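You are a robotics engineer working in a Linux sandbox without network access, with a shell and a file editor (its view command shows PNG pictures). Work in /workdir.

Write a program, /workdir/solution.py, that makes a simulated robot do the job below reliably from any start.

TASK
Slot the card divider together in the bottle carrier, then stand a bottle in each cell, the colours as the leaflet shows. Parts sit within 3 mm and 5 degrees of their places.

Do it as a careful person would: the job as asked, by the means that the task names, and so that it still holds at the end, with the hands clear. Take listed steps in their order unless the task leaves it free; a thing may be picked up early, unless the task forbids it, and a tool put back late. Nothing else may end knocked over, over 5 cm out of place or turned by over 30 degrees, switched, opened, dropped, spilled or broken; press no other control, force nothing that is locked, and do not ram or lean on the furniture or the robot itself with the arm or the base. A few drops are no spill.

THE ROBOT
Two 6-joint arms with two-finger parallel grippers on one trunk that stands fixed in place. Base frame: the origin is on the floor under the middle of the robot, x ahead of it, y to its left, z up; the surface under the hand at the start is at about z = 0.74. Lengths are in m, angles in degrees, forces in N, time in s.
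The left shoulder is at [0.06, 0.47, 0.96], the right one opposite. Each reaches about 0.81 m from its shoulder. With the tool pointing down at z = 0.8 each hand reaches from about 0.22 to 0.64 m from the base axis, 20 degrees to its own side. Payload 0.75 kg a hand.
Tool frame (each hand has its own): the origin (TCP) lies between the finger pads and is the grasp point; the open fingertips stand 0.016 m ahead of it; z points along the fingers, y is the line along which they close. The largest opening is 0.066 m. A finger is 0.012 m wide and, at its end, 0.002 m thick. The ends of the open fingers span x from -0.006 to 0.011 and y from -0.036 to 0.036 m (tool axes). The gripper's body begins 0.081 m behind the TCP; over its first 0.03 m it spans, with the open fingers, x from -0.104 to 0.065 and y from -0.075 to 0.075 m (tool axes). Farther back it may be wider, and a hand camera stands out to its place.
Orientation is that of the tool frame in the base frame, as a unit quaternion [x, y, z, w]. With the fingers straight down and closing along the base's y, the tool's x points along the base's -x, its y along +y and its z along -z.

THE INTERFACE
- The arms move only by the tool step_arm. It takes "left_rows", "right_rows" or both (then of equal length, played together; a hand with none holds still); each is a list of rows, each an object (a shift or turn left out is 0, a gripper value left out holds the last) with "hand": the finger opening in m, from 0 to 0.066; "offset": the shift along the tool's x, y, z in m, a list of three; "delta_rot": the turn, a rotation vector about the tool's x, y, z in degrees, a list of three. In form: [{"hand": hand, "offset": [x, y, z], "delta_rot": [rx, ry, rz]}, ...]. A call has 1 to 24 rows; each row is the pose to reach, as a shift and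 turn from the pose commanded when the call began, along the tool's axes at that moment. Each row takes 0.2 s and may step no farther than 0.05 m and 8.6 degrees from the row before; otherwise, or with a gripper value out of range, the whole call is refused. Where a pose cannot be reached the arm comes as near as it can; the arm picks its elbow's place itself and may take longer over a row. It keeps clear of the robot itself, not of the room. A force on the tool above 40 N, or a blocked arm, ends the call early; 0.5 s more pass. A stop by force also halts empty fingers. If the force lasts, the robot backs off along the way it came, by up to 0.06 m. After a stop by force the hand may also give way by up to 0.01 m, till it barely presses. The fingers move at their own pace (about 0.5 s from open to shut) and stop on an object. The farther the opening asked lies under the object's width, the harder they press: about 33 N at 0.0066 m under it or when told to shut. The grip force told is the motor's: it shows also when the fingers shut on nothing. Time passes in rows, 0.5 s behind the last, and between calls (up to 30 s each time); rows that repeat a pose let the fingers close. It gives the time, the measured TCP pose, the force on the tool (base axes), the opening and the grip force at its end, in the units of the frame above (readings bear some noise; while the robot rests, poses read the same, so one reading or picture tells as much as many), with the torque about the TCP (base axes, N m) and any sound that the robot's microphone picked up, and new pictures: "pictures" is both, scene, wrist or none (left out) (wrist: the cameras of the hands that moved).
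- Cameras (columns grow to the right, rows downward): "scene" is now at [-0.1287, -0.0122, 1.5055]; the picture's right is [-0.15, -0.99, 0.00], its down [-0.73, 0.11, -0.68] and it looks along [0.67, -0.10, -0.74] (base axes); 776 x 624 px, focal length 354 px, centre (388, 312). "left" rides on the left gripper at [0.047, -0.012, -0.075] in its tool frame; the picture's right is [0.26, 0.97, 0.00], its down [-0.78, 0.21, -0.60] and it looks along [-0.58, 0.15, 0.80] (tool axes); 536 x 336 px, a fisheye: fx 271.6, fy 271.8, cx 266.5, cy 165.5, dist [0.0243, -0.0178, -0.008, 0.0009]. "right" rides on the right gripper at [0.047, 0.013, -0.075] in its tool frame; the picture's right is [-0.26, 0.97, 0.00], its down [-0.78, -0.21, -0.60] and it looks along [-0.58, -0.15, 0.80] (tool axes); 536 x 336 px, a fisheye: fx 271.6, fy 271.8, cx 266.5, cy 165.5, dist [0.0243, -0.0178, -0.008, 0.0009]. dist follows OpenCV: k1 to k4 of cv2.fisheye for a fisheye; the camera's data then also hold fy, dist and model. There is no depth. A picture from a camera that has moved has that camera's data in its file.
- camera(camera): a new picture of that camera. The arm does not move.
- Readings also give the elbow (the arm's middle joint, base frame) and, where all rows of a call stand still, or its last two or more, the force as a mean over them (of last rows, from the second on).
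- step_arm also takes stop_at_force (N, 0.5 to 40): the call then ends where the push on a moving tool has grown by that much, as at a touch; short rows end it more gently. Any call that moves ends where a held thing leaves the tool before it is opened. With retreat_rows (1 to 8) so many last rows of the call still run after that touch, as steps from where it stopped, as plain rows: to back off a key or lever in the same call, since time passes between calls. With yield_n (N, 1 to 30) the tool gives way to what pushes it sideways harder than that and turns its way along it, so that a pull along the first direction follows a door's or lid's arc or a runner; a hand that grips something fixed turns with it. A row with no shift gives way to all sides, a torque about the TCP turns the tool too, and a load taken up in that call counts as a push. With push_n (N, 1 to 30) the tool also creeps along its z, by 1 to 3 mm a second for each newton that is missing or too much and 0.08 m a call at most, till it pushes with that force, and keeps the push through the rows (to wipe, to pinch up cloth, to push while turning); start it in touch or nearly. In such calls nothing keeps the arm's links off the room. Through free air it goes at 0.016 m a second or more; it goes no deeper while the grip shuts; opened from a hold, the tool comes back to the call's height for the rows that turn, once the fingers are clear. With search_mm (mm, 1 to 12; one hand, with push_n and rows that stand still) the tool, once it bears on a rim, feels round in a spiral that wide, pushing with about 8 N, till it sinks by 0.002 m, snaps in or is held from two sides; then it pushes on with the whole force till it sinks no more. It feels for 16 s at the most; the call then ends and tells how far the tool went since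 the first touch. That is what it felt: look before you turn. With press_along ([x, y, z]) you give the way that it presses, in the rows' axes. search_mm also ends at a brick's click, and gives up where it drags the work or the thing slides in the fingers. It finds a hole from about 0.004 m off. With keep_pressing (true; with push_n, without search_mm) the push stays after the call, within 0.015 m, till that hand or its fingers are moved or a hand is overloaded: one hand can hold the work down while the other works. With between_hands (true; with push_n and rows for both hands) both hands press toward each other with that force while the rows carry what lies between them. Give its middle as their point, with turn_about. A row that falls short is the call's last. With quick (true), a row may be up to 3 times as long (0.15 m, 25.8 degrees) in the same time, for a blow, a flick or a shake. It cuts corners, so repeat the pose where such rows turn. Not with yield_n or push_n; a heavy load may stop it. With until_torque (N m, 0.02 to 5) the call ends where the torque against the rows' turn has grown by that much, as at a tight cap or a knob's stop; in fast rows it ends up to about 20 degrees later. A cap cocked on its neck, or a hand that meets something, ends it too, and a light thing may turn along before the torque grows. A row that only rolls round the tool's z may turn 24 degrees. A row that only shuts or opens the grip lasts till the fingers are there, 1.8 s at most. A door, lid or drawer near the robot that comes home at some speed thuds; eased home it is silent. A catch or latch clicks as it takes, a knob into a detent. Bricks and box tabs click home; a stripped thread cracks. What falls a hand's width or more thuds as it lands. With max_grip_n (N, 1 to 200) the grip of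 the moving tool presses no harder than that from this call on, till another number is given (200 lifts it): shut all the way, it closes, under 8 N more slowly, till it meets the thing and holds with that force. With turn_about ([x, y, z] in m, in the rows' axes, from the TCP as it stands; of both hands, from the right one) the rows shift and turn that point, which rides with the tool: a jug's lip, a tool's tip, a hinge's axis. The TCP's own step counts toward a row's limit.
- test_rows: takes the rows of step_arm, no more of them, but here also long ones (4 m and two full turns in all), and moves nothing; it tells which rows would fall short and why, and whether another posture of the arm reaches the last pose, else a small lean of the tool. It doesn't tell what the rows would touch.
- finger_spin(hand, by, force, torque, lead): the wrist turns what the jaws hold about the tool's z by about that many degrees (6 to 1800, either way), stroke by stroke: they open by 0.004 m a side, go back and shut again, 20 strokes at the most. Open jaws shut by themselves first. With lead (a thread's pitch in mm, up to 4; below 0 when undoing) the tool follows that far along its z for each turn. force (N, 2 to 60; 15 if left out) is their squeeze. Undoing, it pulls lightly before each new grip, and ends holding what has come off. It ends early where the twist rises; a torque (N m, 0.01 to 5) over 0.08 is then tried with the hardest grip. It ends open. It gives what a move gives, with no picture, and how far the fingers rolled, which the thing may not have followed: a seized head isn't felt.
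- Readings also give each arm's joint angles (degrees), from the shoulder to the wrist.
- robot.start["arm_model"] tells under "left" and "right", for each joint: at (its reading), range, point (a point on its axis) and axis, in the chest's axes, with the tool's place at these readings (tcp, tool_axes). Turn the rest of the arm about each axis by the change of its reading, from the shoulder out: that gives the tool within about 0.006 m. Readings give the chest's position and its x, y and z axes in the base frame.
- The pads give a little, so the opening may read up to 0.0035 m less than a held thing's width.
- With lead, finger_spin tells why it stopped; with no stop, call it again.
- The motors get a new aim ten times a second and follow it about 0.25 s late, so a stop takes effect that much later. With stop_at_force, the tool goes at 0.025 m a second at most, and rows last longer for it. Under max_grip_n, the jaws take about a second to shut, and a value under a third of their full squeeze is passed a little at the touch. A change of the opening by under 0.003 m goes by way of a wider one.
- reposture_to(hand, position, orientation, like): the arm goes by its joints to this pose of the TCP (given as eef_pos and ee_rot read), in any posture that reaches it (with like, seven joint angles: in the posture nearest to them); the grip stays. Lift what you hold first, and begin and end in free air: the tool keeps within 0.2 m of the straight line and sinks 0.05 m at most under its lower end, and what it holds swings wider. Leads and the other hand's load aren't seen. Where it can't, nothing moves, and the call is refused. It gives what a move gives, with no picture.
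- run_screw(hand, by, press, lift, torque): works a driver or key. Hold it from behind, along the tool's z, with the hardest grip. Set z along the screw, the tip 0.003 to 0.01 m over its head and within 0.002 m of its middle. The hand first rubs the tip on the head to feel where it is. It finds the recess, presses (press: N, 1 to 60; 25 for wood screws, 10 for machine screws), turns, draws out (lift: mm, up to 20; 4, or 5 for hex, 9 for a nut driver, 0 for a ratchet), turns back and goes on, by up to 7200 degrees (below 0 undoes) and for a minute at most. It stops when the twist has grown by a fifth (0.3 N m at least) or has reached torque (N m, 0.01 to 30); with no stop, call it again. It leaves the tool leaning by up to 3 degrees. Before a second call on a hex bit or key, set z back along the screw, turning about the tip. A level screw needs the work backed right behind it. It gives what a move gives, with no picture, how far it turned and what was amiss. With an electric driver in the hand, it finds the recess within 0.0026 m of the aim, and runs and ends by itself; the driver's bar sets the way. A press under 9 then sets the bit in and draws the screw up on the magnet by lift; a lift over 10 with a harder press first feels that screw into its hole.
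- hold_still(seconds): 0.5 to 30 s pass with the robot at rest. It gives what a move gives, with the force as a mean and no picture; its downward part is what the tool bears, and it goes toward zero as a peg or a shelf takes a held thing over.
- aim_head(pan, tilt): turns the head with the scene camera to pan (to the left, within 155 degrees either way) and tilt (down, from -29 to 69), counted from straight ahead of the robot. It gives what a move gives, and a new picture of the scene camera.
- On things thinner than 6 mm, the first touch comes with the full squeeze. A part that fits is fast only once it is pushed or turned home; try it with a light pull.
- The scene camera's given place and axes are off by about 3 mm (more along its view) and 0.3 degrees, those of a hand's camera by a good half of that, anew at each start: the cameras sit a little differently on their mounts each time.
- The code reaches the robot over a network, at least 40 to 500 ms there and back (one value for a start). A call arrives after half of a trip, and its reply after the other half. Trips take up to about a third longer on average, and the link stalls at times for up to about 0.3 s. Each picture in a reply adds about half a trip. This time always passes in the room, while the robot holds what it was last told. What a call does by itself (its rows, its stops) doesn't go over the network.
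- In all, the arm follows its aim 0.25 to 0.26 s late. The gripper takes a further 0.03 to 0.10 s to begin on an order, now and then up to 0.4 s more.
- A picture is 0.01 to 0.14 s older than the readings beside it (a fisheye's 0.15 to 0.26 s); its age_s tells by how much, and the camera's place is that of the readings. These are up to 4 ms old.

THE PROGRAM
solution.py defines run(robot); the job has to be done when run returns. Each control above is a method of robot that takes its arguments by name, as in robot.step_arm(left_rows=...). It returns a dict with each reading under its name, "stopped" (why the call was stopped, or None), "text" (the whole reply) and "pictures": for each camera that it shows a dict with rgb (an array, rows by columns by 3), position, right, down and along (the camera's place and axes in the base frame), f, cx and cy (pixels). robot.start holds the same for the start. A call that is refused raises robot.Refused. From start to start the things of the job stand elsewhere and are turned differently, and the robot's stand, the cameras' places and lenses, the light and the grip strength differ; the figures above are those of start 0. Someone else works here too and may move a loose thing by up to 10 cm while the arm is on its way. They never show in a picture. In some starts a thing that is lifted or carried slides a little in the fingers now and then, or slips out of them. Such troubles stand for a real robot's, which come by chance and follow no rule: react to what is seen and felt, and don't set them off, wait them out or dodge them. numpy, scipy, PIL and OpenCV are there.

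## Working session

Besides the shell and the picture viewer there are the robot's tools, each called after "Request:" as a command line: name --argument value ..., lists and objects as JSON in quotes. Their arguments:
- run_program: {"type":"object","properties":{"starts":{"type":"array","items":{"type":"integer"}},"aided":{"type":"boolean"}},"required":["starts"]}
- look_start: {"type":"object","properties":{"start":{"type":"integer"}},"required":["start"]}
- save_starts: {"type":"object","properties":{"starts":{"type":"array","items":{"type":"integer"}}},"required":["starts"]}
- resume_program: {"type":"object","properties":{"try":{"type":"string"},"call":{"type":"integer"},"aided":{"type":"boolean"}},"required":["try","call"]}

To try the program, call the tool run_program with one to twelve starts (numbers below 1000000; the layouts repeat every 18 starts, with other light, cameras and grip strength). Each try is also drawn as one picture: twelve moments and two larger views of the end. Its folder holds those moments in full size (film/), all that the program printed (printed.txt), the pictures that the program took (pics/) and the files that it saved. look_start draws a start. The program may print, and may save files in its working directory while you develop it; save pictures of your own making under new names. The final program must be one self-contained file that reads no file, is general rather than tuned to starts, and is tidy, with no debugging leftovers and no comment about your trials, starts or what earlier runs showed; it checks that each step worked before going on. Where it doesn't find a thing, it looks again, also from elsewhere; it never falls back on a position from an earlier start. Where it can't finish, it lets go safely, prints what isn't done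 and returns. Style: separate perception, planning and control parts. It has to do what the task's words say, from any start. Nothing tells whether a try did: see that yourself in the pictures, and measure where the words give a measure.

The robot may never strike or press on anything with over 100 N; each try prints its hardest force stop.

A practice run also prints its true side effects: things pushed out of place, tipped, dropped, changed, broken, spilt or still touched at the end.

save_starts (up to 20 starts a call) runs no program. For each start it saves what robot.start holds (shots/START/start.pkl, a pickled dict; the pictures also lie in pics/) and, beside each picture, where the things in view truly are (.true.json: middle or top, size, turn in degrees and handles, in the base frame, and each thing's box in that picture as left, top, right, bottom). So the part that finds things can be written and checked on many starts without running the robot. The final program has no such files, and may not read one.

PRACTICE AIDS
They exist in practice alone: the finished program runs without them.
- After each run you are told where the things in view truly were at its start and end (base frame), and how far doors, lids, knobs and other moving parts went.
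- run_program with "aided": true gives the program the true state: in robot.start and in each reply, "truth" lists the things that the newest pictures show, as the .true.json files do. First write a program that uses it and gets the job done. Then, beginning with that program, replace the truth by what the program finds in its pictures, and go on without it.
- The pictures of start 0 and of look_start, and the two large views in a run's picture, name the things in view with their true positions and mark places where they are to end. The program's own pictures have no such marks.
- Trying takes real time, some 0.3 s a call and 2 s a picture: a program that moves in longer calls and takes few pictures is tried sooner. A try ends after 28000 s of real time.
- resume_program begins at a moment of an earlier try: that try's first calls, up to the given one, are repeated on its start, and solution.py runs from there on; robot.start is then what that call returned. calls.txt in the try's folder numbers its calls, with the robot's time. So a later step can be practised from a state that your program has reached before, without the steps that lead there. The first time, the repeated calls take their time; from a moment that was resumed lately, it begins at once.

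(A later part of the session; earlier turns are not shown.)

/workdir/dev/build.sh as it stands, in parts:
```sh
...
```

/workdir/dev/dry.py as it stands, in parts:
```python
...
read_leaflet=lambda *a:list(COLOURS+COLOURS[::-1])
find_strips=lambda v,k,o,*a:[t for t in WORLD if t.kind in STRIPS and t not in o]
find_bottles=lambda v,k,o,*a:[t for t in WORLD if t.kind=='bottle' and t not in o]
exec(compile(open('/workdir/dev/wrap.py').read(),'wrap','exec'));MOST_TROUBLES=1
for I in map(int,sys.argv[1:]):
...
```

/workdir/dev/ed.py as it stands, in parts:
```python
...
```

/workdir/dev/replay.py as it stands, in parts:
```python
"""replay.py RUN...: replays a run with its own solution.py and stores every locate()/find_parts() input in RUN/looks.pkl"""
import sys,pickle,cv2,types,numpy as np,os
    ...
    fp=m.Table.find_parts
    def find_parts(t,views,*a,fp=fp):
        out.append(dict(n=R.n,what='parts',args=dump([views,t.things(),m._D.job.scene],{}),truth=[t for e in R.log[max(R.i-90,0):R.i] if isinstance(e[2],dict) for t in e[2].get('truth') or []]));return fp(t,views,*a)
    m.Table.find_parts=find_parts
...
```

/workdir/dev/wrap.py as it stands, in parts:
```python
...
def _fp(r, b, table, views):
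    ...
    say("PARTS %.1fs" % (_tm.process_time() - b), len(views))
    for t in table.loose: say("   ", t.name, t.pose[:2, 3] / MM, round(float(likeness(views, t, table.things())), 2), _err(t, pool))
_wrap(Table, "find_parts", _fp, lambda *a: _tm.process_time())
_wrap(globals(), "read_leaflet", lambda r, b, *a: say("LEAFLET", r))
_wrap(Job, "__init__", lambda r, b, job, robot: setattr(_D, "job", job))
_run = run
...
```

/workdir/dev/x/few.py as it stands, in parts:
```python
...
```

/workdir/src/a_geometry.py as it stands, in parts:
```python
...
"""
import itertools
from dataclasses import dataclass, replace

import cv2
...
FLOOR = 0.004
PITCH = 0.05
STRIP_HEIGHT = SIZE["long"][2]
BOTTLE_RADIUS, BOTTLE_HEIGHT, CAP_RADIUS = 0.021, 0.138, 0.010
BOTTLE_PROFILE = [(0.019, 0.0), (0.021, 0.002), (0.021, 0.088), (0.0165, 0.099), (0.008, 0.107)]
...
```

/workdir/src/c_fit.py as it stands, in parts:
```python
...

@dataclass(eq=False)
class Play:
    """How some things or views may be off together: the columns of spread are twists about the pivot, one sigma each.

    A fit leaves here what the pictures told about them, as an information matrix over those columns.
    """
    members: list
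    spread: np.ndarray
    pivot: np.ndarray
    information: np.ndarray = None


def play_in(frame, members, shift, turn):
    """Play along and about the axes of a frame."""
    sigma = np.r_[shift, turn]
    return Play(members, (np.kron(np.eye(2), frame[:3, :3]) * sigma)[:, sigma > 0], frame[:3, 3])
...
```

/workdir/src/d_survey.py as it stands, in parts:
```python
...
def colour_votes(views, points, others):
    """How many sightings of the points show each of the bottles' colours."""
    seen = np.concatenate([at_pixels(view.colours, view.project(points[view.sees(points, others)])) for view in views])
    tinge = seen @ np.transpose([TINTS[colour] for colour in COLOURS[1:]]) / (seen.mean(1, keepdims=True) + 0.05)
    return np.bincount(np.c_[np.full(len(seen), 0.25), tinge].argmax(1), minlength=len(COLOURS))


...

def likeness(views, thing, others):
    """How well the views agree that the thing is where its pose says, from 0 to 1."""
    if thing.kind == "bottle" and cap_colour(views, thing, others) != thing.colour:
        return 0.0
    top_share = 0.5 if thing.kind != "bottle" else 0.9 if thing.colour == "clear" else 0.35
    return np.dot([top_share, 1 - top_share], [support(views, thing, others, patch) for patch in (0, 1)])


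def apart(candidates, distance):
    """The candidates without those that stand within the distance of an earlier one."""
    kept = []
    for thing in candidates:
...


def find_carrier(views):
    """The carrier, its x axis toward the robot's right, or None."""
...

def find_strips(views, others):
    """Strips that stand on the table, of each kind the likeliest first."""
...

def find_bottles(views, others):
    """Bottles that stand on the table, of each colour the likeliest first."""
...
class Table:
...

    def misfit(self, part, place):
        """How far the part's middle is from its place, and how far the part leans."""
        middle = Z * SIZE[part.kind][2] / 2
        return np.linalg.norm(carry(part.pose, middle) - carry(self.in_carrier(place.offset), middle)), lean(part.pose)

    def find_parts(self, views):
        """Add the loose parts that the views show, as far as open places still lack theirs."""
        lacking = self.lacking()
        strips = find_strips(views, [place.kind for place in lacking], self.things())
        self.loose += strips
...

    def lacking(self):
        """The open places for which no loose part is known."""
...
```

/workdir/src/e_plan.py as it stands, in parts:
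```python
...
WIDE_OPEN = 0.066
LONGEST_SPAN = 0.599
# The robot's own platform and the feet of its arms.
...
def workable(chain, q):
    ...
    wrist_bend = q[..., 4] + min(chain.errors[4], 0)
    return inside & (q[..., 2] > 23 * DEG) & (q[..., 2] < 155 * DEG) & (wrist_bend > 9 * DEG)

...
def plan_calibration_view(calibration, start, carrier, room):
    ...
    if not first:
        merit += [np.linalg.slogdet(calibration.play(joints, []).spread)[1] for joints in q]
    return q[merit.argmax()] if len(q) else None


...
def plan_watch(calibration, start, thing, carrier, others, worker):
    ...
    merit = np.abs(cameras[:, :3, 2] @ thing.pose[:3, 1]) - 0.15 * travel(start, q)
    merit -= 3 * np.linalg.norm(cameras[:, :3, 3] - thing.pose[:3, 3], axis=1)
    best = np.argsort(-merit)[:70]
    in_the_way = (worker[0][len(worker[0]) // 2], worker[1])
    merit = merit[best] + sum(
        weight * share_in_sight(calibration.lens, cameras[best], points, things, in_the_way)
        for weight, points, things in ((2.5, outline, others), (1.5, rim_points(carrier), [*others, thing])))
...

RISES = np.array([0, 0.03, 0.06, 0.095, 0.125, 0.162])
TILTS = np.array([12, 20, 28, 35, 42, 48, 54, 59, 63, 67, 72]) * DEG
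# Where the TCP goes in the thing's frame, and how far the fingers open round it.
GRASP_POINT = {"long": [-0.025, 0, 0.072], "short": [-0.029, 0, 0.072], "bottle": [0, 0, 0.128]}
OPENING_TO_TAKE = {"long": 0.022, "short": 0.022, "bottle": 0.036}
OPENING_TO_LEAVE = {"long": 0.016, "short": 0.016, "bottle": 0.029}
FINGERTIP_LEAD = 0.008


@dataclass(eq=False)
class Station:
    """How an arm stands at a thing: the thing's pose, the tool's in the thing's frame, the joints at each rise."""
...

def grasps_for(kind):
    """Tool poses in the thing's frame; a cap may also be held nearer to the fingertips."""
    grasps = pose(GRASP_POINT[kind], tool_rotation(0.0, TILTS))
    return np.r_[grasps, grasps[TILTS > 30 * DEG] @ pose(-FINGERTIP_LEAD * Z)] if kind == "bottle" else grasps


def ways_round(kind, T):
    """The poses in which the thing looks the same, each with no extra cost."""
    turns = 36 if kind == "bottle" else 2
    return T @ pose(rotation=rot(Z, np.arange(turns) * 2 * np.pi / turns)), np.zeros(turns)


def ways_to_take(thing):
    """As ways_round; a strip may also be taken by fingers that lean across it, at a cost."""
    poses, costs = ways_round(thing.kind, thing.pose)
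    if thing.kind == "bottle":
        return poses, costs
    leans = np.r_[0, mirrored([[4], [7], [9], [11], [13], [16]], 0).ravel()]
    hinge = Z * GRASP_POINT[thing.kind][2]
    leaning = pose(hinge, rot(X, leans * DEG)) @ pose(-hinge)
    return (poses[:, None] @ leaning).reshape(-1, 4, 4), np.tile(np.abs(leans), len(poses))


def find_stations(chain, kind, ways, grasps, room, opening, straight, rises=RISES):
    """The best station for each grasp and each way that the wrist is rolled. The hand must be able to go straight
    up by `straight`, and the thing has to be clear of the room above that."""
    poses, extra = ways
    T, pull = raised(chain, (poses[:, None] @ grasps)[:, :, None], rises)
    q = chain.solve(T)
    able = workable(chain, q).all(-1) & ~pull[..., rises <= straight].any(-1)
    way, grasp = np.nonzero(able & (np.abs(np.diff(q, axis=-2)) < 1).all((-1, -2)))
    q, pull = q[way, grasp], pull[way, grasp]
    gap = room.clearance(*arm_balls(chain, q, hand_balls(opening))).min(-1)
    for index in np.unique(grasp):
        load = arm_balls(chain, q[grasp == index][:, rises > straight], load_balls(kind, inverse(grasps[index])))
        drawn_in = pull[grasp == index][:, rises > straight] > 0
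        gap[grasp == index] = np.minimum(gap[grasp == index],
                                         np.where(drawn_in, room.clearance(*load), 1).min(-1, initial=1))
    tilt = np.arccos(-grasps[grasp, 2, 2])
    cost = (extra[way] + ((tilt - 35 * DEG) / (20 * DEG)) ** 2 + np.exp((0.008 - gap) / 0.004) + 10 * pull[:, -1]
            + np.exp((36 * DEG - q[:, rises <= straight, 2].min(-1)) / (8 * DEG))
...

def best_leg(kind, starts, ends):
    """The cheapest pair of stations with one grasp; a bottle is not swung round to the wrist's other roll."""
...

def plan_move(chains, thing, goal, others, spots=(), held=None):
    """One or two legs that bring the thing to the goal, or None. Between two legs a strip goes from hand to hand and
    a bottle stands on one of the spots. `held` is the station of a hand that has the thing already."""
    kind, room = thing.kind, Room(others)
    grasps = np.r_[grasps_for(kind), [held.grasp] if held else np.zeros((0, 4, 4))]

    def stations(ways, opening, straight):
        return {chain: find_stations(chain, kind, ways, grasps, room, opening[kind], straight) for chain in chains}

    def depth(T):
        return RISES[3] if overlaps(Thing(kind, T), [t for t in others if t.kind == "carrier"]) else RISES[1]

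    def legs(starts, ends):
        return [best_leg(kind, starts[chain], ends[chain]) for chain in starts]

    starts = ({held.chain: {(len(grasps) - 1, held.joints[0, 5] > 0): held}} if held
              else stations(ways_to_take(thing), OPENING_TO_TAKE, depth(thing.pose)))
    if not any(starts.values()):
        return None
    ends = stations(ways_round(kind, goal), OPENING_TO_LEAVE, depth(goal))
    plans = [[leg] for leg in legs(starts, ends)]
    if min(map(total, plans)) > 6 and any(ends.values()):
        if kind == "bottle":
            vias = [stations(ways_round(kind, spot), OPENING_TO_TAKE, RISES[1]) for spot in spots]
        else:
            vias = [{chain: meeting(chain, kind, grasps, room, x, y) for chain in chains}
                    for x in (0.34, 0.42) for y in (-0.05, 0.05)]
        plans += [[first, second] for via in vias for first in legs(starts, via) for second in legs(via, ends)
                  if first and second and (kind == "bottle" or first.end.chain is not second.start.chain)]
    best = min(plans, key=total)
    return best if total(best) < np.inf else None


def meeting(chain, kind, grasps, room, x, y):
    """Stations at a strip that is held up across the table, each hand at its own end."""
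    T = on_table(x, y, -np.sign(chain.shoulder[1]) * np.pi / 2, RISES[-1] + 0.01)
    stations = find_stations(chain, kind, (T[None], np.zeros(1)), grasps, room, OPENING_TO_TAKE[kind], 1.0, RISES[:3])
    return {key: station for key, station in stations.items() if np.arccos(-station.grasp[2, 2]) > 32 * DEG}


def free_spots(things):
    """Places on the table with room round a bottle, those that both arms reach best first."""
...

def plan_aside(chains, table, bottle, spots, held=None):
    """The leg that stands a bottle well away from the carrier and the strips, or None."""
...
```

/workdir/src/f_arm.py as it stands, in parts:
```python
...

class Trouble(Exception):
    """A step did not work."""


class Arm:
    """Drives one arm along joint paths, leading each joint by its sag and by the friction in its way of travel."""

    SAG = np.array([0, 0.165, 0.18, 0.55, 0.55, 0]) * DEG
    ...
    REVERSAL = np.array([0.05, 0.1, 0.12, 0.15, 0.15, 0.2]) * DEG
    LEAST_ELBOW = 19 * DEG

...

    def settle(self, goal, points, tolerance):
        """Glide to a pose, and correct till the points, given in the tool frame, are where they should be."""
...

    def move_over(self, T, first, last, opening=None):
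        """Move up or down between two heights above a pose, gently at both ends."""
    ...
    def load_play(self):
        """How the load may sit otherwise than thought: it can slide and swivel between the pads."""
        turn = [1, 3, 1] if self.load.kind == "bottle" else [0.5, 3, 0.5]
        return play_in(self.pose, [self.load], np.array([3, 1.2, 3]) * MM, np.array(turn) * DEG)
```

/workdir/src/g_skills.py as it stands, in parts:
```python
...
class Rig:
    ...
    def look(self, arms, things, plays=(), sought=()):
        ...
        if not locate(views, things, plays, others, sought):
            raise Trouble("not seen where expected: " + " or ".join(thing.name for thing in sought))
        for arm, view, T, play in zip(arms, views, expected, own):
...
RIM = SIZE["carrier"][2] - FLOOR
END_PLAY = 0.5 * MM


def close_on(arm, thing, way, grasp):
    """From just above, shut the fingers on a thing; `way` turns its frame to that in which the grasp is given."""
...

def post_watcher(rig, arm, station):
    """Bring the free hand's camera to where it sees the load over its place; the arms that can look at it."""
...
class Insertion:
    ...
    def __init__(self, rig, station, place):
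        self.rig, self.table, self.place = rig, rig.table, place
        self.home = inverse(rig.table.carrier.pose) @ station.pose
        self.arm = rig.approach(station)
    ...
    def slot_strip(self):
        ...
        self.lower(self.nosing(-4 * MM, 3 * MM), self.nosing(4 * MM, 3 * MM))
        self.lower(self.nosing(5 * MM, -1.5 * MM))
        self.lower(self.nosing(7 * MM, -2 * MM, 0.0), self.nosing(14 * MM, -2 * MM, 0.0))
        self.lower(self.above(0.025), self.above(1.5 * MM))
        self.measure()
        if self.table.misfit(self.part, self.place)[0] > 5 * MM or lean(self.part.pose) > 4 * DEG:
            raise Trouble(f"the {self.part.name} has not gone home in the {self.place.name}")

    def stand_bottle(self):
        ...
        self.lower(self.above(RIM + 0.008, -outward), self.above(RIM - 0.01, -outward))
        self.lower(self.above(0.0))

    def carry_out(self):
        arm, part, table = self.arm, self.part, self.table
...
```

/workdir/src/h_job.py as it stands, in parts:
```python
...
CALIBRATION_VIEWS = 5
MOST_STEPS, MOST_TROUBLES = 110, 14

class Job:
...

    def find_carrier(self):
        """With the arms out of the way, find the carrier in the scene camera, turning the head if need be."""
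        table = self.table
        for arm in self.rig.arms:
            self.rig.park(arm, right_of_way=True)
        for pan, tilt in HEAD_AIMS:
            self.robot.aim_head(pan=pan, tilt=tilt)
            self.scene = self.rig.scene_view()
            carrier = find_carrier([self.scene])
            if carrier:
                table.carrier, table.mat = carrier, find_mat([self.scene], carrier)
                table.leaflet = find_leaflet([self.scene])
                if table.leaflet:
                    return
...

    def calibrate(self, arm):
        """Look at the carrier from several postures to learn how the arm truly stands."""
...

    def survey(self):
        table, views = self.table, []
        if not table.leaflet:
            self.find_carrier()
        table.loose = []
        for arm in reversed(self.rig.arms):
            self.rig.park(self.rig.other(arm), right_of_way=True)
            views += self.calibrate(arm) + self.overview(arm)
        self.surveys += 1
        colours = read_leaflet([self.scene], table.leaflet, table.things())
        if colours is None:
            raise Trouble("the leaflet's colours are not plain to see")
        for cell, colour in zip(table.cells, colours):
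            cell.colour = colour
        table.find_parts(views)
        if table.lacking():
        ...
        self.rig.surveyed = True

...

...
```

View /workdir/dev/a.png

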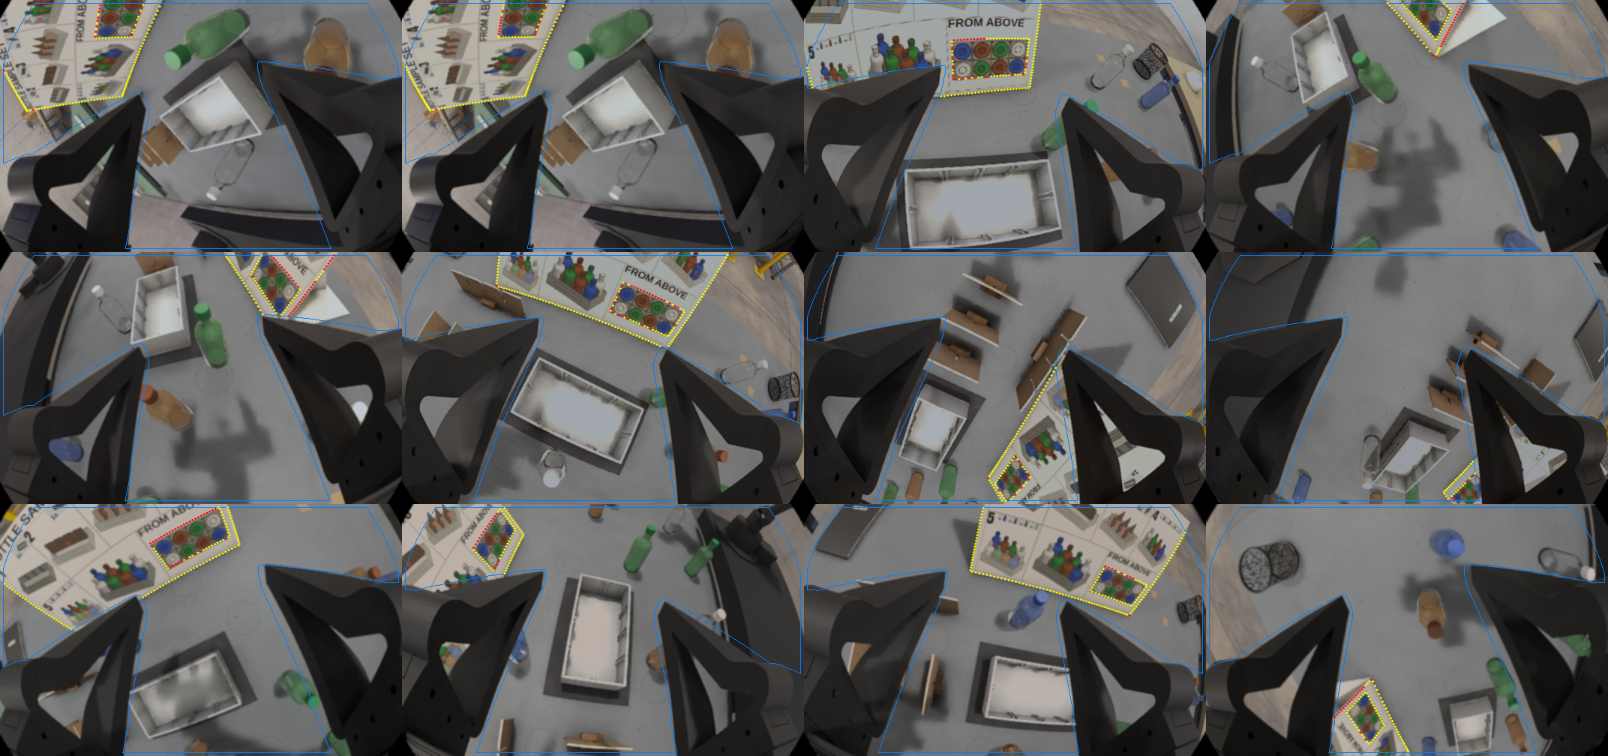

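```bash
cd /workdir/dev && python3 - <<'E'
from ed import *
block('d','def likeness(','def apart(','''def likeness(views, thing, others):
    """How well the views agree that the thing is where its pose says, from 0 to 1."""
    top, rest = (support(views, thing, others, patch) for patch in (0, 1))
    if thing.kind != "bottle":
        return (top + rest) / 2
    if cap_colour(views, thing, others) != thing.colour:
        return 0.0
    return top ** 2 if thing.colour == "clear" else (top + 2 * rest) / 3


''')
block('d','    def find_parts(','    def lacking(','''    def take_stock(self, views):
        """Replace what is known of the loose parts by what the views show, and read the leaflet if that is due."""
        self.loose = []
        parts = self.parts_in_open_places(views)
        strips = find_strips(views, self.things() + parts)
        parts += strips + find_bottles(views, self.things() + parts + strips)
        if not self.cells[0].colour:
            colours = read_leaflet(views, self.leaflet, self.things(self.leaflet) + parts)
            for cell, colour in zip(self.cells, colours or []):
                cell.colour = colour
        for part in parts:
            places = [place for place in self.open_places if place.takes(part) and self.sits_right(part, place)]
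            if places:
                places[0].part = part
            elif any(place.takes(part) for place in self.lacking()):
                self.loose.append(part)
        self.stands = apart(self.stands + [Thing("stand", part.pose) for part in strips if part in self.loose], 0.02)

    def parts_in_open_places(self, views):
        """The parts that stand in the carrier without being known to."""
        first, candidates = self.open_places[0], []
        for place in self.open_places if first.kind == "bottle" else [first]:
            part = Thing(place.kind, self.in_carrier(place.offset))
            if part.kind == "bottle":
                part.colour = cap_colour(nearest_views(views, part.top, self.things()), part, self.things()) or "clear"
            candidates.append(part)
        return confirm(views, candidates, self.things())

''')
block('d','    def misfit(','    def take_stock(','''    def misfit(self, part, place):
        """How far the part's middle is from where it belongs."""
        middle = Z * SIZE[part.kind][2] / 2
        return np.linalg.norm(carry(part.pose, middle) - carry(self.in_carrier(place.offset), middle))

    def sits_right(self, part, place, tolerance=PLACE_TOLERANCE):
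        return self.misfit(part, place) <= tolerance and lean(part.pose) <= LEAN_TOLERANCE

''')
sub('d','''    seen = np.concatenate([at_pixels(view.colours, view.project(points[view.sees(points, others)])) for view in views])
''','''    seen = np.concatenate([np.zeros((0, 3))] + [at_pixels(view.colours, view.project(points[view.sees(points, others)]))
                                                for view in views])
''')
sub('a','PITCH = 0.05\n','PITCH = 0.05\nPLACE_TOLERANCE, LEAN_TOLERANCE = 3 * MM, 4 * DEG\n')
# ---- planning
sub('e','LONGEST_SPAN = 0.599','LONGEST_SPAN = 0.601')
sub('e','(q[..., 2] > 23 * DEG)','(q[..., 2] > 20 * DEG)')
sub('f','LEAST_ELBOW = 19 * DEG','LEAST_ELBOW = 17 * DEG')
sub('e','''        merit += [np.linalg.slogdet(calibration.play(joints, []).spread)[1] for joints in q]
''','''        merit += [np.linalg.slogdet(calibration.play(joints, []).spread)[1] for joints in q]
    merit -= 8 * (travel(start, q) < 10 * DEG)
''')
sub('e','''    merit -= 3 * np.linalg.norm(cameras[:, :3, 3] - thing.pose[:3, 3], axis=1)
''','''    merit -= 3 * np.linalg.norm(cameras[:, :3, 3] - thing.pose[:3, 3], axis=1)
    if thing.kind == "bottle":
        # Glass shows best against the plain table, that is, from higher up.
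        merit += 4 * np.minimum(unit(cameras[:, :3, 3] - thing.top)[:, 2], 0.3)
''')
block('e','RISES = np.array','@dataclass(eq=False)\nclass Station','''RISES = np.array([0, 0.03, 0.06, 0.095, 0.125, 0.162])
TILTS = np.array([12, 20, 28, 35, 42, 48, 54, 59, 63, 67, 72]) * DEG
FINGERTIP = 0.016 * Z
# How far the fingers open round a thing, outside the carrier and in it.
OPENING_OUTSIDE = {"long": 0.022, "short": 0.022, "bottle": 0.036}
OPENING_INSIDE = {"long": 0.016, "short": 0.016, "bottle": 0.029}
# How far a strip can lean in its stand.
STAND_PLAY = 3 * DEG


''')
block('e','@dataclass(eq=False)\nclass Station','@dataclass\nclass Leg','''@dataclass(eq=False)
class Station:
    """How an arm stands at a thing: the thing's pose, the tool's in the thing's frame, the joints at each rise."""
    chain: Chain
    pose: np.ndarray
    grasp: np.ndarray
    joints: np.ndarray
    opening: float = 0.0
    cost: float = 0.0

    def swept(self, opening):
        return arm_balls(self.chain, self.joints, hand_balls(opening))


''')
block('e','def grasps_for(','def best_leg(','''def grasps_for(kind):
    """Tool poses in the thing's frame, and their costs. For the sake of reach, a cap may be held nearer to the
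    fingertips, and the long strip near its end or just pinched there."""
    def fan(point, tilts, cost, setback=0.0):
        return pose(point, tool_rotation(0.0, tilts)) @ pose(-setback * Z), cost + ((tilts / DEG - 35) / 20) ** 2

    if kind == "bottle":
        fans = [fan([0, 0, 0.128], TILTS, 0), fan([0, 0, 0.128], TILTS[3:], 1.5, 0.008)]
    elif kind == "short":
        fans = [fan([-0.029, 0, 0.072], TILTS, 0)]
    else:
        fans = [fan([-0.025, 0, 0.072], TILTS, 0), fan([-0.075, 0, 0.072], TILTS[3:], 4),
                fan([-0.07, 0, 0.075], TILTS[:5], 4, FINGERTIP[2])]
    return tuple(map(np.concatenate, zip(*fans)))


def bite(kind, grasps):
    """How far the fingertips reach below the thing's top."""
    return SIZE[kind][2] - grasps[..., 2, 3] - grasps[..., 2, :3] @ FINGERTIP


def ways_round(kind, T):
    """The poses in which the thing looks the same."""
    turns = 36 if kind == "bottle" else 2
    return T @ pose(rotation=rot(Z, np.arange(turns) * 2 * np.pi / turns))


def ways_to_take(thing):
    """As ways_round; a strip may also be taken by fingers that lean across it."""
    poses = ways_round(thing.kind, thing.pose)
    if thing.kind == "bottle":
        return poses
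    leans = np.r_[0, mirrored([[3], [5], [7], [8.5], [10], [11.5], [13], [15]], 0).ravel()] * DEG
    yielded, hinge = np.clip(leans, -STAND_PLAY, STAND_PLAY), Z * (STRIP_HEIGHT - 5 * MM)
    leaning = pose(rotation=rot(X, yielded)) @ pose(hinge, rot(X, leans - yielded)) @ pose(-hinge)
    return (poses[:, None] @ leaning).reshape(-1, 4, 4)


def find_stations(chain, kind, poses, choices, room, opening, straight, rises=RISES):
    """The best station for each grasp and each way that the wrist is rolled. The hand must be able to go straight
    up by `straight`, and the thing has to be clear of the room above that."""
    grasps, grasp_costs = choices
    T, pull = raised(chain, (poses[:, None] @ grasps)[:, :, None], rises)
    q = chain.solve(T)
    across = np.arcsin(np.abs(poses[:, 2, 1] - poses[0, 2, 1] * np.sign(poses[:, :3, 0] @ poses[0, :3, 0])))
    wrench = np.outer(np.maximum(across - STAND_PLAY, 0), bite(kind, grasps))
    able = workable(chain, q).all(-1) & ~pull[..., rises <= straight].any(-1) & (wrench < 1.5 * MM)
    way, grasp = np.nonzero(able & (np.abs(np.diff(q, axis=-2)) < 1).all((-1, -2)))
    q, pull = q[way, grasp], pull[way, grasp]
    gap = room.clearance(*arm_balls(chain, q, hand_balls(opening))).min(-1)
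    for index in np.unique(grasp):
        load = arm_balls(chain, q[grasp == index][:, rises > straight], load_balls(kind, inverse(grasps[index])))
        drawn_in = pull[grasp == index][:, rises > straight] > 0
        gap[grasp == index] = np.minimum(gap[grasp == index],
                                         np.where(drawn_in, room.clearance(*load), 1).min(-1, initial=1))
    cost = (grasp_costs[grasp] + across[way] / DEG + 8 * wrench[way, grasp] / MM + np.exp((0.008 - gap) / 0.004)
            + np.exp((36 * DEG - q[:, rises <= straight, 2].min(-1)) / (8 * DEG)) + 10 * pull[:, -1]
            + np.exp((20 * DEG - q[..., 4].min(-1)) / (8 * DEG)) + np.exp((q[:, 0, 1] - 66 * DEG) / (2 * DEG))
            + np.exp((np.abs(q[..., 5]).max(-1) - 168 * DEG) / (5 * DEG)) + 0.2 * np.abs(np.pi - np.abs(q[:, 0, 5])))
    return {(grasp[k], q[k, 0, 5] > 0): Station(chain, poses[way[k]], grasps[grasp[k]], q[k], opening, cost[k])
            for k in np.argsort(-cost) if gap[k] > 3 * MM}


''')
block('e','def plan_move(','def free_spots(','''def plan_move(chains, thing, goal, others, spots=(), held=None):
    """One or two legs that bring the thing to the goal, or None. Between two legs a strip goes from hand to hand and
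    a bottle stands on one of the spots. `held` is the station of a hand that has the thing already."""
    kind, room, choices = thing.kind, Room(others), grasps_for(thing.kind)
    if held:
        choices = np.r_[choices[0], [held.grasp]], np.r_[choices[1], 0]

    def stations(poses):
        inside = overlaps(Thing(kind, poses[0]), [other for other in others if other.kind == "carrier"])
        opening, straight = (OPENING_INSIDE[kind], RISES[3]) if inside else (OPENING_OUTSIDE[kind], RISES[1])
        return {chain: {key: station for key, station
                        in find_stations(chain, kind, poses, choices, room, opening, straight).items()
                        if not inside or kind == "bottle" or bite(kind, station.grasp) > 0.012} for chain in chains}

    def legs(starts, ends):
        return [best_leg(kind, starts[chain], ends[chain]) for chain in starts]

    starts = ({held.chain: {(len(choices[0]) - 1, held.joints[0, 5] > 0): held}} if held
              else stations(ways_to_take(thing)))
    if not any(starts.values()):
        return None
    ends = stations(ways_round(kind, goal))
    plans = [[leg] for leg in legs(starts, ends)]
    if min(map(total, plans)) > 6 and any(ends.values()):
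        if kind == "bottle":
            vias = [stations(ways_round(kind, spot)) for spot in spots]
        else:
            vias = [{chain: meeting(chain, kind, choices, room, x, y) for chain in chains}
                    for x in (0.34, 0.42) for y in (-0.05, 0.05)]
        plans += [[first, second] for via in vias for first in legs(starts, via) for second in legs(via, ends)
                  if first and second and (kind == "bottle" or first.end.chain is not second.start.chain)]
    best = min(plans, key=total)
    return best if total(best) < np.inf else None


def meeting(chain, kind, choices, room, x, y):
    """Stations at a strip that is held up across the table, each hand keeping to its own end."""
    T = on_table(x, y, -np.sign(chain.shoulder[1]) * np.pi / 2, RISES[-1] + 0.01)
    stations = find_stations(chain, kind, T[None], choices, room, OPENING_OUTSIDE[kind], 1.0, RISES[:3])
    return {key: station for key, station in stations.items() if carry(station.grasp, -0.1 * Z)[0] < -0.078}


''')
block('e','def plan_aside(','\0' if 0 else None,'''def plan_aside(chains, table, thing, spots, held=None):
    """The legs that put a thing down well away from the carrier and the strips, or None."""
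    busy = [table.carrier, *table.stands]
    spots = [spot for spot in spots if min(flat_distance(spot, other.pose) for other in busy) > 0.26
             and flat_distance(spot, thing.pose) > 0.05]
    plans = [plan_move(chains, thing, spot, table.things(thing), held=held) for spot in spread_out(spots, 5)]
    return min(plans, key=total, default=None)


def plan_step(chains, table, spots, load=None, held=None):
    """The thing to move next, its place (None for a bottle that is only in the way) and its legs; or None.
    What a hand holds, or what stands amiss in the carrier, comes first."""
    place, relays = table.open_places[0], spread_out(spots, 6)
    first = load or next((part for part in table.loose if overlaps(part, [table.carrier])), None)
    if first:
        legs = place.takes(first) and plan_move(chains, first, table.in_carrier(place.offset), table.things(first),
                                                relays, held)
        if legs:
            return first, place, legs
        legs = first.kind == "bottle" and plan_aside(chains, table, first, spots, held)
        return (first, None, legs) if legs else None
    part, legs = plan_filling(chains, table, place, relays)
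    if total(legs) > 8:
        bottles = [thing for thing in table.loose if thing.kind == "bottle"]
        free_part, free_legs = plan_filling(chains, table, place, relays, bottles)
        if total(free_legs) < total(legs) - 5:
            swept = joined([station.swept(station.opening) for leg in free_legs for station in (leg.start, leg.end)])
            gaps = {bottle: Room([bottle], level=0).clearance(*swept) for bottle in bottles if bottle is not free_part}
            for bottle in sorted((bottle for bottle in gaps if gaps[bottle] < 0.01), key=gaps.get):
                aside = plan_aside(chains, table, bottle, spots)
                if aside:
                    return bottle, None, aside
    return (part, place, legs) if legs else None
''')
# ---- control
sub('f','''class Trouble(Exception):
    """A step did not work."""
''','''class Trouble(Exception):
    """A step did not work."""


class NotSeen(Trouble):
    """A picture does not show a thing where it was thought to be."""
''')
sub('f','turn = [1, 3, 1] if','turn = [0.7, 1.3, 0.7] if')
sub('g','raise Trouble("not seen where','raise NotSeen("not seen where')
block('g','def close_on(','def post_watcher(','''def close_on(arm, thing, way, station):
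    """From just above, shut the fingers on a thing; `way` turns its frame to that in which the grasp is given."""
    grasp = station.grasp
    arm.settle(thing.pose @ way @ grasp, [[0, 0, 0]], 1.5 * MM)
    arm.grip(0.0)
    if not arm.feels(thing.kind):
        arm.grip(station.opening)
        raise Trouble(f"the {arm.side} hand missed the {thing.name}")
    # The pads centre the thing and square it, so only its place in their plane is left over.
    offset = twist_between(inverse(grasp), inverse(arm.pose) @ thing.pose @ way, np.zeros(3))
    arm.load, arm.in_hand = thing, twisted(inverse(grasp), offset * [1, 0, 1, 0, 1, 0], np.zeros(3))


def check_load(arm):
    if not arm.feels(arm.load.kind):
        raise Trouble(f"the {arm.load.name} has left the {arm.side} hand")


def take(rig, thing, station):
    way, turn = inverse(thing.pose) @ station.pose, DEG * (thing.kind in STRIPS)
    arm = rig.approach(station)
    rig.look([arm], [thing], [sliding(thing, 5 * MM, 2 * turn)], [thing])
    arm.move_over(thing.pose @ way @ station.grasp, RISES[-1], 0.035, station.opening)
    rig.look([arm], [thing], [sliding(thing, 3 * MM, turn)], [thing])
    close_on(arm, thing, way, station)
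    try:
        arm.rise(RISES[-1])
    except Trouble:
        if thing.pose[2, 3] < station.pose[2, 3] + RISES[1]:
            arm.let_go(station.opening)
        raise
    check_load(arm)


def hand_over(rig, giving, taking):
    giver = rig.approach(giving)
    giver.move_over(giving.pose @ giving.grasp, RISES[2], 0.0)
    taker, strip, way = rig.approach(taking), giver.load, inverse(giving.pose) @ taking.pose
    check_load(giver)
    rig.look([taker, giver], [], [], [strip])
    taker.move_over(strip.pose @ way @ taking.grasp, RISES[2], RISES[1], taking.opening)
    close_on(taker, strip, way, taking)
    giver.let_go(giving.opening)
    giver.glide(shifted(giver.pose @ pose(-0.04 * Z), 0.03 * Z))
    check_load(taker)


def set_down(rig, station):
    arm = rig.approach(station)
    thing = arm.load
    arm.move_over(station.pose @ station.grasp, RISES[-1], RISES[1])
    check_load(arm)
    rig.look([arm], [], [], [thing])
    arm.glide(shifted(station.pose, 6 * MM * Z) @ inverse(arm.in_hand))
    arm.glide(shifted(station.pose, -2 * MM * Z) @ inverse(arm.in_hand), step=3 * MM, free=False)
    arm.let_go(station.opening)
    thing.pose = station.pose
    arm.rise(RISES[3])
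    rig.look([arm], [thing], [sliding(thing, 3 * MM)], [thing])


''')
sub('g','''        self.lower(self.nosing(5 * MM, -1.5 * MM))
        self.lower(self.nosing(7 * MM, -2 * MM, 0.0), self.nosing(14 * MM, -2 * MM, 0.0))
        self.lower(self.above(0.025), self.above(1.5 * MM))
        self.measure()
        if self.table.misfit(self.part, self.place)[0] > 5 * MM or lean(self.part.pose) > 4 * DEG:
            raise Trouble(f"the {self.part.name} has not gone home in the {self.place.name}")
''','''        self.lower(self.nosing(5 * MM, -1.2 * MM))
        self.lower(self.nosing(7 * MM, -1.5 * MM, 0.0), self.nosing(14 * MM, -1.5 * MM, 0.0))
        back = -END_PLAY * self.home[:2, 0]
        self.lower(self.above(0.025, back), self.above(HOVER, back))
''')
sub('g','''        self.lower(self.above(0.0))
''','''        self.lower(self.above(2 * HOVER))
''')
sub('g','END_PLAY = 0.5 * MM\n','END_PLAY = 0.5 * MM\nHOVER = 1.5 * MM\n')
block('g','    def carry_out(',None,'''    def release(self):
        """Make sure that the load is down in its place, centre it just over the floor, and let go."""
        arm, part, table = self.arm, self.part, self.table
        self.measure()
        if not table.sits_right(part, self.place, 9 * MM if part.kind == "bottle" else 6 * MM):
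            raise Trouble(f"the {part.name} has not gone home in the {self.place.name}")
        if part.kind == "bottle":
            arm.settle(self.tool_at(self.above(HOVER)), carry(arm.in_hand, [0.02 * Z]), 0.9 * MM, tries=5, free=False)
        arm.let_go(self.opening)
        part.pose = table.in_carrier(self.home)
        arm.rise(RISES[3])
        arm.grip(WIDE_OPEN)
        seat = (sliding(part, 2 * MM) if part.kind == "bottle"
                else play_in(part.pose, [part], np.array([1, 1, 2]) * MM, np.array([1, 1, 0.5]) * DEG))
        riding = sliding(table.carrier, 2 * MM, 0.7 * DEG, [*table.seated, part])
        self.rig.look(self.eyes, [part, *table.landmarks], [riding, seat], [table.carrier, part])

    def grip_again(self):
        self.arm.move_over(self.part.pose @ self.station.grasp, RISES[3], RISES[1], self.opening)
        close_on(self.arm, self.part, np.eye(4), self.station)
        self.lower(self.above(2 * HOVER if self.part.kind == "bottle" else 0.0))

    def carry_out(self):
        arm, part, table = self.arm, self.part, self.table
        arm.move_over(self.tool_at(self.home), RISES[-1], (RIM if part.kind == "long" else STRIP_HEIGHT) + 0.022)
        if part.kind == "bottle":
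            self.stand_bottle()
        else:
            self.slot_strip()
        self.release()
        for tolerance in (2.2 * MM, 2.4 * MM, 2.7 * MM):
            if not table.sits_right(part, self.place, tolerance):
                self.grip_again()
                self.release()
        if not table.sits_right(part, self.place):
            raise Trouble(f"the {part.name} does not sit right in the {self.place.name}")
        table.loose.remove(part)
        self.place.part = part
''')
sub('g','''        self.rig, self.table, self.place = rig, rig.table, place
''','''        self.rig, self.table, self.station, self.place = rig, rig.table, station, place
        self.opening = station.opening
''')
block('f','    def settle(','    def move_over(','''    def settle(self, goal, points, tolerance, tries=3, free=True):
        """Glide to a pose, and correct till the points, given in the tool frame, are where they should be."""
        for _ in range(tries):
            self.glide(goal, free=free)
            if np.linalg.norm((carry(self.pose, points) - carry(goal, points)) * [1, 1, 0.5], axis=1).max() < tolerance:
                break

''')
# ---- job
block('h','    def find_carrier(','    def calibrate(','''    def find_carrier(self):
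        """With the arms out of the way, find the carrier in the scene camera, turning the head if need be."""
        table = self.table
        for arm in self.rig.arms:
            self.rig.park(arm, right_of_way=True)
        for pan, tilt in HEAD_AIMS:
            self.robot.aim_head(pan=pan, tilt=tilt)
            self.scene = self.rig.scene_view()
            if table.find_fixtures([self.scene]):
                return
        raise NotSeen("the carrier or the leaflet is not to be seen")

''')
sub('d','    def take_stock(','''    def find_fixtures(self, views):
        """Find the carrier, or follow it with what is in it, and the leaflet. Whether both were seen."""
        self.leaflet = self.leaflet or find_leaflet(views)
        if self.carrier:
            seen = locate(views, [self.carrier, *self.seated], [self.carrier_play(0.015, 4 * DEG)], self.things(),
                          [self.carrier])
        else:
            seen = self.carrier = find_carrier(views)
            self.mat = self.carrier and find_mat(views, self.carrier)
        return bool(seen and self.leaflet)

    def take_stock(''')
block('h','    def survey(',None,'''    def survey(self):
        """Find all parts with the hands' cameras, looking again from elsewhere while one is missing."""
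        table, views = self.table, []
        self.find_carrier()
        for _ in range(3):
            for arm in reversed(self.rig.arms):
                self.rig.park(self.rig.other(arm), right_of_way=True)
                views += self.calibrate(arm) + self.overview(arm)
            self.surveys += 1
            table.take_stock(views)
            if not table.lacking():
                self.rig.surveyed = True
                return
        raise Trouble("no part found for the " + ", ".join(place.name for place in table.lacking()))

    def holding(self):
        """The load of the hand that has one, and how that hand stands."""
        arm = next((arm for arm in self.rig.arms if arm.load), None)
        return (arm.load, Station(arm.chain, arm.load.pose, inverse(arm.in_hand), arm.q[None])) if arm else (None, None)

    def spots(self):
        things = self.table.things(self.holding()[0])
        return [spot for spot in free_spots(things) if looks_bare(self.scene, spot, things)]

    def step(self):
        """Do the one thing that brings the next open place nearer to being filled."""
        rig, table = self.rig, self.table
        for arm in rig.arms:
            arm.chain.slack = np.eye(4)
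        load, held = self.holding()
        plan = plan_step([arm.chain for arm in rig.arms], table, self.spots(), load, held)
        if plan is None:
            raise Trouble(f"no way to fill the {table.open_places[0].name}")
        thing, place, legs = plan
        if not load:
            take(rig, thing, legs[0].start)
        elif len(legs) == 1 and place:
            Insertion(rig, legs[0].end, place).carry_out()
        elif thing.kind == "bottle":
            set_down(rig, legs[0].end)
        else:
            hand_over(rig, legs[0].end, legs[1].start)

    def lift_hands(self):
        for arm in self.rig.arms:
            if arm.load and not arm.feels(arm.load.kind):
                arm.let_go(OPENING_INSIDE[arm.load.kind])
            lowest = arm.load.pose[2, 3] if arm.load else arm.pose[2, 3] - 0.03
            if lowest < TABLE + RISES[-1] - 0.01:
                arm.rise(TABLE + RISES[-1] - lowest)
            arm.anchor()

    def recover(self, trouble):
        """Lift the hands clear, and have the table surveyed anew unless a part is still in hand."""
        self.lift_hands()
        if not self.holding()[0]:
            self.rig.surveyed = False
        elif isinstance(trouble, NotSeen):
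            self.find_carrier()

    def work(self):
        """Fill the places one by one; give up where one and the same place has seen too many troubles."""
        troubles, trouble = Counter(), Trouble()
        for _ in range(MOST_STEPS):
            places = self.table.open_places
            if not places or troubles[places[0]] > MOST_TROUBLES:
                break
            try:
                if trouble:
                    self.recover(trouble)
                trouble = None
                if self.rig.surveyed:
                    self.step()
                else:
                    self.survey()
            except (Trouble, self.robot.Refused) as error:
                print(f"Trouble: {error}.")
                trouble = error
                troubles[places[0]] += 1

    def withdraw(self):
        """Put down what a hand still holds, and take the hands away."""
        self.lift_hands()
        load, held = self.holding()
        if load:
            legs = plan_aside([held.chain], self.table, load, self.spots(), held)
            if legs:
                set_down(self.rig, legs[0].end)
        for arm in self.rig.arms:
            self.rig.park(arm, right_of_way=True)

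    def finish(self):
        try:
            self.withdraw()
        except (Trouble, self.robot.Refused) as error:
            print(f"Trouble: {error}.")
        if self.table.open_places:
            print("Not done: nothing sits in the " + ", ".join(place.name for place in self.table.open_places) + ".")
        else:
            print("Done: the divider and all bottles are in place.")


def run(robot):
    job = Job(robot)
    job.work()
    job.finish()
''')
sub('h','MOST_STEPS, MOST_TROUBLES = 110, 14','MOST_STEPS, MOST_TROUBLES = 150, 6')
sub('a','import itertools\n','import itertools\nfrom collections import Counter\n')
s=open('wrap.py').read()
s=s.replace('"find_parts"','"take_stock"').replace('likeness(views, t, table.things())','likeness(nearest_views(views, t.top, table.things(t)), t, table.things())')
s=s.replace('_wrap(Job, "__init__"','''_wrap(Insertion, "release", lambda r, b, ins: say("SEAT", ins.part.name, ins.place.name, "%.1f" % (ins.table.misfit(ins.part, ins.place) / MM), (ins.part.pose[:3, 3] - ins.table.in_carrier(ins.place.offset)[:3, 3]) / MM, _err(ins.part)))
_wrap(Job, "__init__"''')
open('wrap.py','w').write(s)
s=open('replay.py').read().replace('find_parts','take_stock').replace('t.things(),m._D','t.things(*t.loose),m._D');open('replay.py','w').write(s)
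s=open('dry.py').read().replace('lambda v,k,o,*a:','lambda v,o:').replace("exec(compile(open('/workdir/dev/wrap","confirm=lambda *a:[]\nexec(compile(open('/workdir/dev/wrap");open('dry.py','w').write(s)
E
grep -n "OPENING_TO\|GRASP_POINT\|FINGERTIP_LEAD" ../src/*.py; cd /workdir; (python3 dev/p1.py 5 6 15 2 & python3 dev/p1.py 0 8 13 17; wait)
```

```text
0 9s l35(1) l35(1) l42(2) l28(2) r48(3) r35(1) r35(1) r35(1) r35(1)>l35(1) r35(3) r35(2) r35(1)
8 7s l42(2) BLOCKl35(1)>r35(2) l35(2)>r35(2) BLOCKl42(2) l35(1) r35(1) r35(1) r35(1) r35(1) r35(1) r35(1) r35(1)
5 18s BLOCKl28(29)>r48(11) l35(2) l48(4) l20(3) l35(1) r63(13) r42(2) r35(1) r35(1)>l35(1) r35(1)>l35(3) r35(1)>l42(9) r59(7)
13 15s l35(1) l12(4) l20(4) l20(4) l35(1) r54(5) r48(2) r42(2) r35(1)>l28(1) r35(1)>l28(1) r35(1)>l35(1) r48(3)
6 17s BLOCKl28(29)>r48(3) BLOCKl48(3) l35(2)>r35(2) l28(3) r54(4) r42(2) r35(1) r35(1) r35(1)>l48(3) r35(1)>l42(9) r42(8) l35(1)>r48(3)
17 14s l35(2) BLOCKl35(2) BLOCKl54(5) l20(3) r54(4) r35(1) r35(1) r35(1) r35(1)>l35(1) r35(1)>l35(3) r35(3) l48(3)>r35(1)
15 16s l28(29)>r48(3) l48(3) l35(2)>r35(2) l28(3) r54(4) r42(2) r35(1) r35(1) r63(8)>l48(3) r35(1)>l42(9) r42(8) l59(6)>r48(3)
2 7s l42(3) BLOCKl54(5) l35(2)>r35(3) BLOCKl42(2) l35(1) r35(1) r35(1) r35(1) l42(2) r35(3) r35(2) l54(8)>r35(1)
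```

```bash
cd /workdir/dev && python3 - <<'E'
from ed import *
block('d','def find_strips(','def find_bottles(','''def find_strips(views, kinds, others):
    """Strips that stand on the table, at most one for each entry of kinds."""
    level, found = Level(views, TABLE + STRIP_HEIGHT, others), []
    for kind, turns in (("long", 60), ("short", 36)):
        if kind in kinds:
            candidates = level.matches(Thing(kind, on_table(0, 0)), turns, 6 + 3 * kinds.count(kind))
            candidates = [strip for strip in candidates if not overlaps(strip, others + found)]
            found += apart(confirm(views, candidates, others + found), 0.025)[:kinds.count(kind)]
    return found


''')
sub('d','strips = find_strips(views, self.things() + parts)','strips = find_strips(views, [place.kind for place in self.open_places], self.things() + parts)')
s=open('dry.py').read().replace('find_strips=lambda v,o:','find_strips=lambda v,k,o:');open('dry.py','w').write(s)
E
cat > p2.py <<'E'
from lib import *
for i in (15,5):
  for dx in (-.004,0,.004,.008):
    st=pickle.load(open(f'/workdir/shots/{i}/start.pkl','rb'));ch=[Chain(s,st) for s in SIDES];A=[t for t in layout(i) if t.kind!='bottle'];car=[t for t in A if t.kind=='carrier'][0]
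    t=[t for t in A if t.kind=='long'][0];t.pose=shifted(t.pose,dx*X)
    p=plan_move(ch,t,car.pose@pose(FLOOR*Z),[a for a in A if a is not t])
    if p:s=p[0].start;print(i,dx,lean(s.pose)/DEG,s.grasp[:3,3]/MM,s.joints[[0,1,-1]]/DEG,s.cost,p[1].end.grasp[:3,3]/MM,p[1].end.joints[0]/DEG)
    else:print(i,dx,None)
E
python3 p2.py | tr -d '\n' | sed 's/\]1/]\n1/g;s/\]5/]\n5/g'; echo; cd ..; (python3 dev/dry.py 5 0 & python3 dev/dry.py 6 8; wait)
```

```text
15 -0.004 8.500000000000002 [-77.51   0.    89.13] [[ -1.81  64.35  31.94 -28.63  76.11 -84.55] [ -1.81  63.15  28.59 -28.17  80.11 -86.76] [ -1.81  51.61  25.74 -27.76  92.83 -93.51]] 21.59098081648457 [-25.   0.  72.] [30.43 64.92 40.86 49.8  57.03 98.5 ]
15 0 10.000000000000012 [-77.51   0.    89.13] [[ -1.81  63.95  32.89 -28.84  74.31 -83.54] [ -1.81  62.64  29.76 -28.32  78.22 -85.73] [ -1.81  51.69  25.74 -27.68  91.44 -92.77]] 24.128075741279503 [-25.   0.  72.] [30.43 64.92 40.86 49.8  57.03 98.5 ]
15 0.004 11.500000000000007 [-77.51   0.    89.13] [[ -1.81  63.59  33.79 -29.09  72.52 -82.52] [ -1.81  62.18  30.84 -28.5   76.34 -84.7 ] [ -1.81  51.79  25.74 -27.62  90.03 -92.02]] 26.749717056285842 [-25.   0.  72.] [30.43 64.92 40.86 49.8  57.03 98.5 ]
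15 0.008 11.500000000000007 [-77.51   0.    89.13] [[ -1.8   65.72  29.53 -28.78  74.38 -83.58] [ -1.8   64.72  25.79 -28.24  78.56 -85.91] [ -1.8   51.79  25.74 -27.63  90.04 -92.01]] 29.035552325754086 [-25.   0.  72.] [30.43 64.92 40.86 49.8  57.03 98.5 ]
5 -0.004 8.500000000000002 [-77.51   0.    89.13] [[  3.01  64.63  31.38 -29.02  78.66 -80.39] [  3.01  63.48  27.93 -28.66  82.7  -82.64] [  3.01  51.61  25.74 -28.52  95.05 -89.35]] 21.89651376030107 [-75.   0.  72.] [30.43 64.92 40.86 49.8  57.03 98.5 ]
5 0 10.000000000000012 [-77.51   0.    89.13] [[  3.02  64.22  32.35 -29.32  76.87 -79.35] [  3.02  62.95  29.13 -28.89  80.8  -81.58] [  3.02  51.69  25.74 -28.55  93.66 -88.61]] 24.376982919745416 [-75.   0.  72.] [30.43 64.92 40.86 49.8  57.03 98.5 ]
5 0.004 11.500000000000007 [-77.51   0.    89.13] [[  3.02  63.85  33.27 -29.65  75.1  -78.3 ] [  3.02  62.47  30.25 -29.15  78.93 -80.51] [  3.02  51.79  25.74 -28.59  92.26 -87.86]] 26.95692290718585 [-75.   0.  72.] [30.43 64.92 40.86 49.8  57.03 98.5 ]
5 0.008 11.500000000000007 [-75.47   0.    90.04] [[  0.36  63.57  31.52 -20.86  74.56 -83.83] [  0.36  62.75  27.41 -20.45  79.17 -85.61] [  0.36  50.57  25.74 -20.09  92.18 -90.42]] 28.258798355378197 [-75.   0.  72.] [30.43 64.92 40.86 49.8  57.03 98.5 ]
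Done: the divider and all bottles are in place.
5 sim 719 pics 146 calls 395 cpu 60
Done: the divider and all bottles are in place.
6 sim 805 pics 150 calls 429 cpu 60
Done: the divider and all bottles are in place.
0 sim 624 pics 134 calls 348 cpu 40
Done: the divider and all bottles are in place.
8 sim 720 pics 142 calls 391 cpu 44
```

```bash
cd /workdir && dev/build.sh dev/x/few.py
```

```text
1983 solution.py
```

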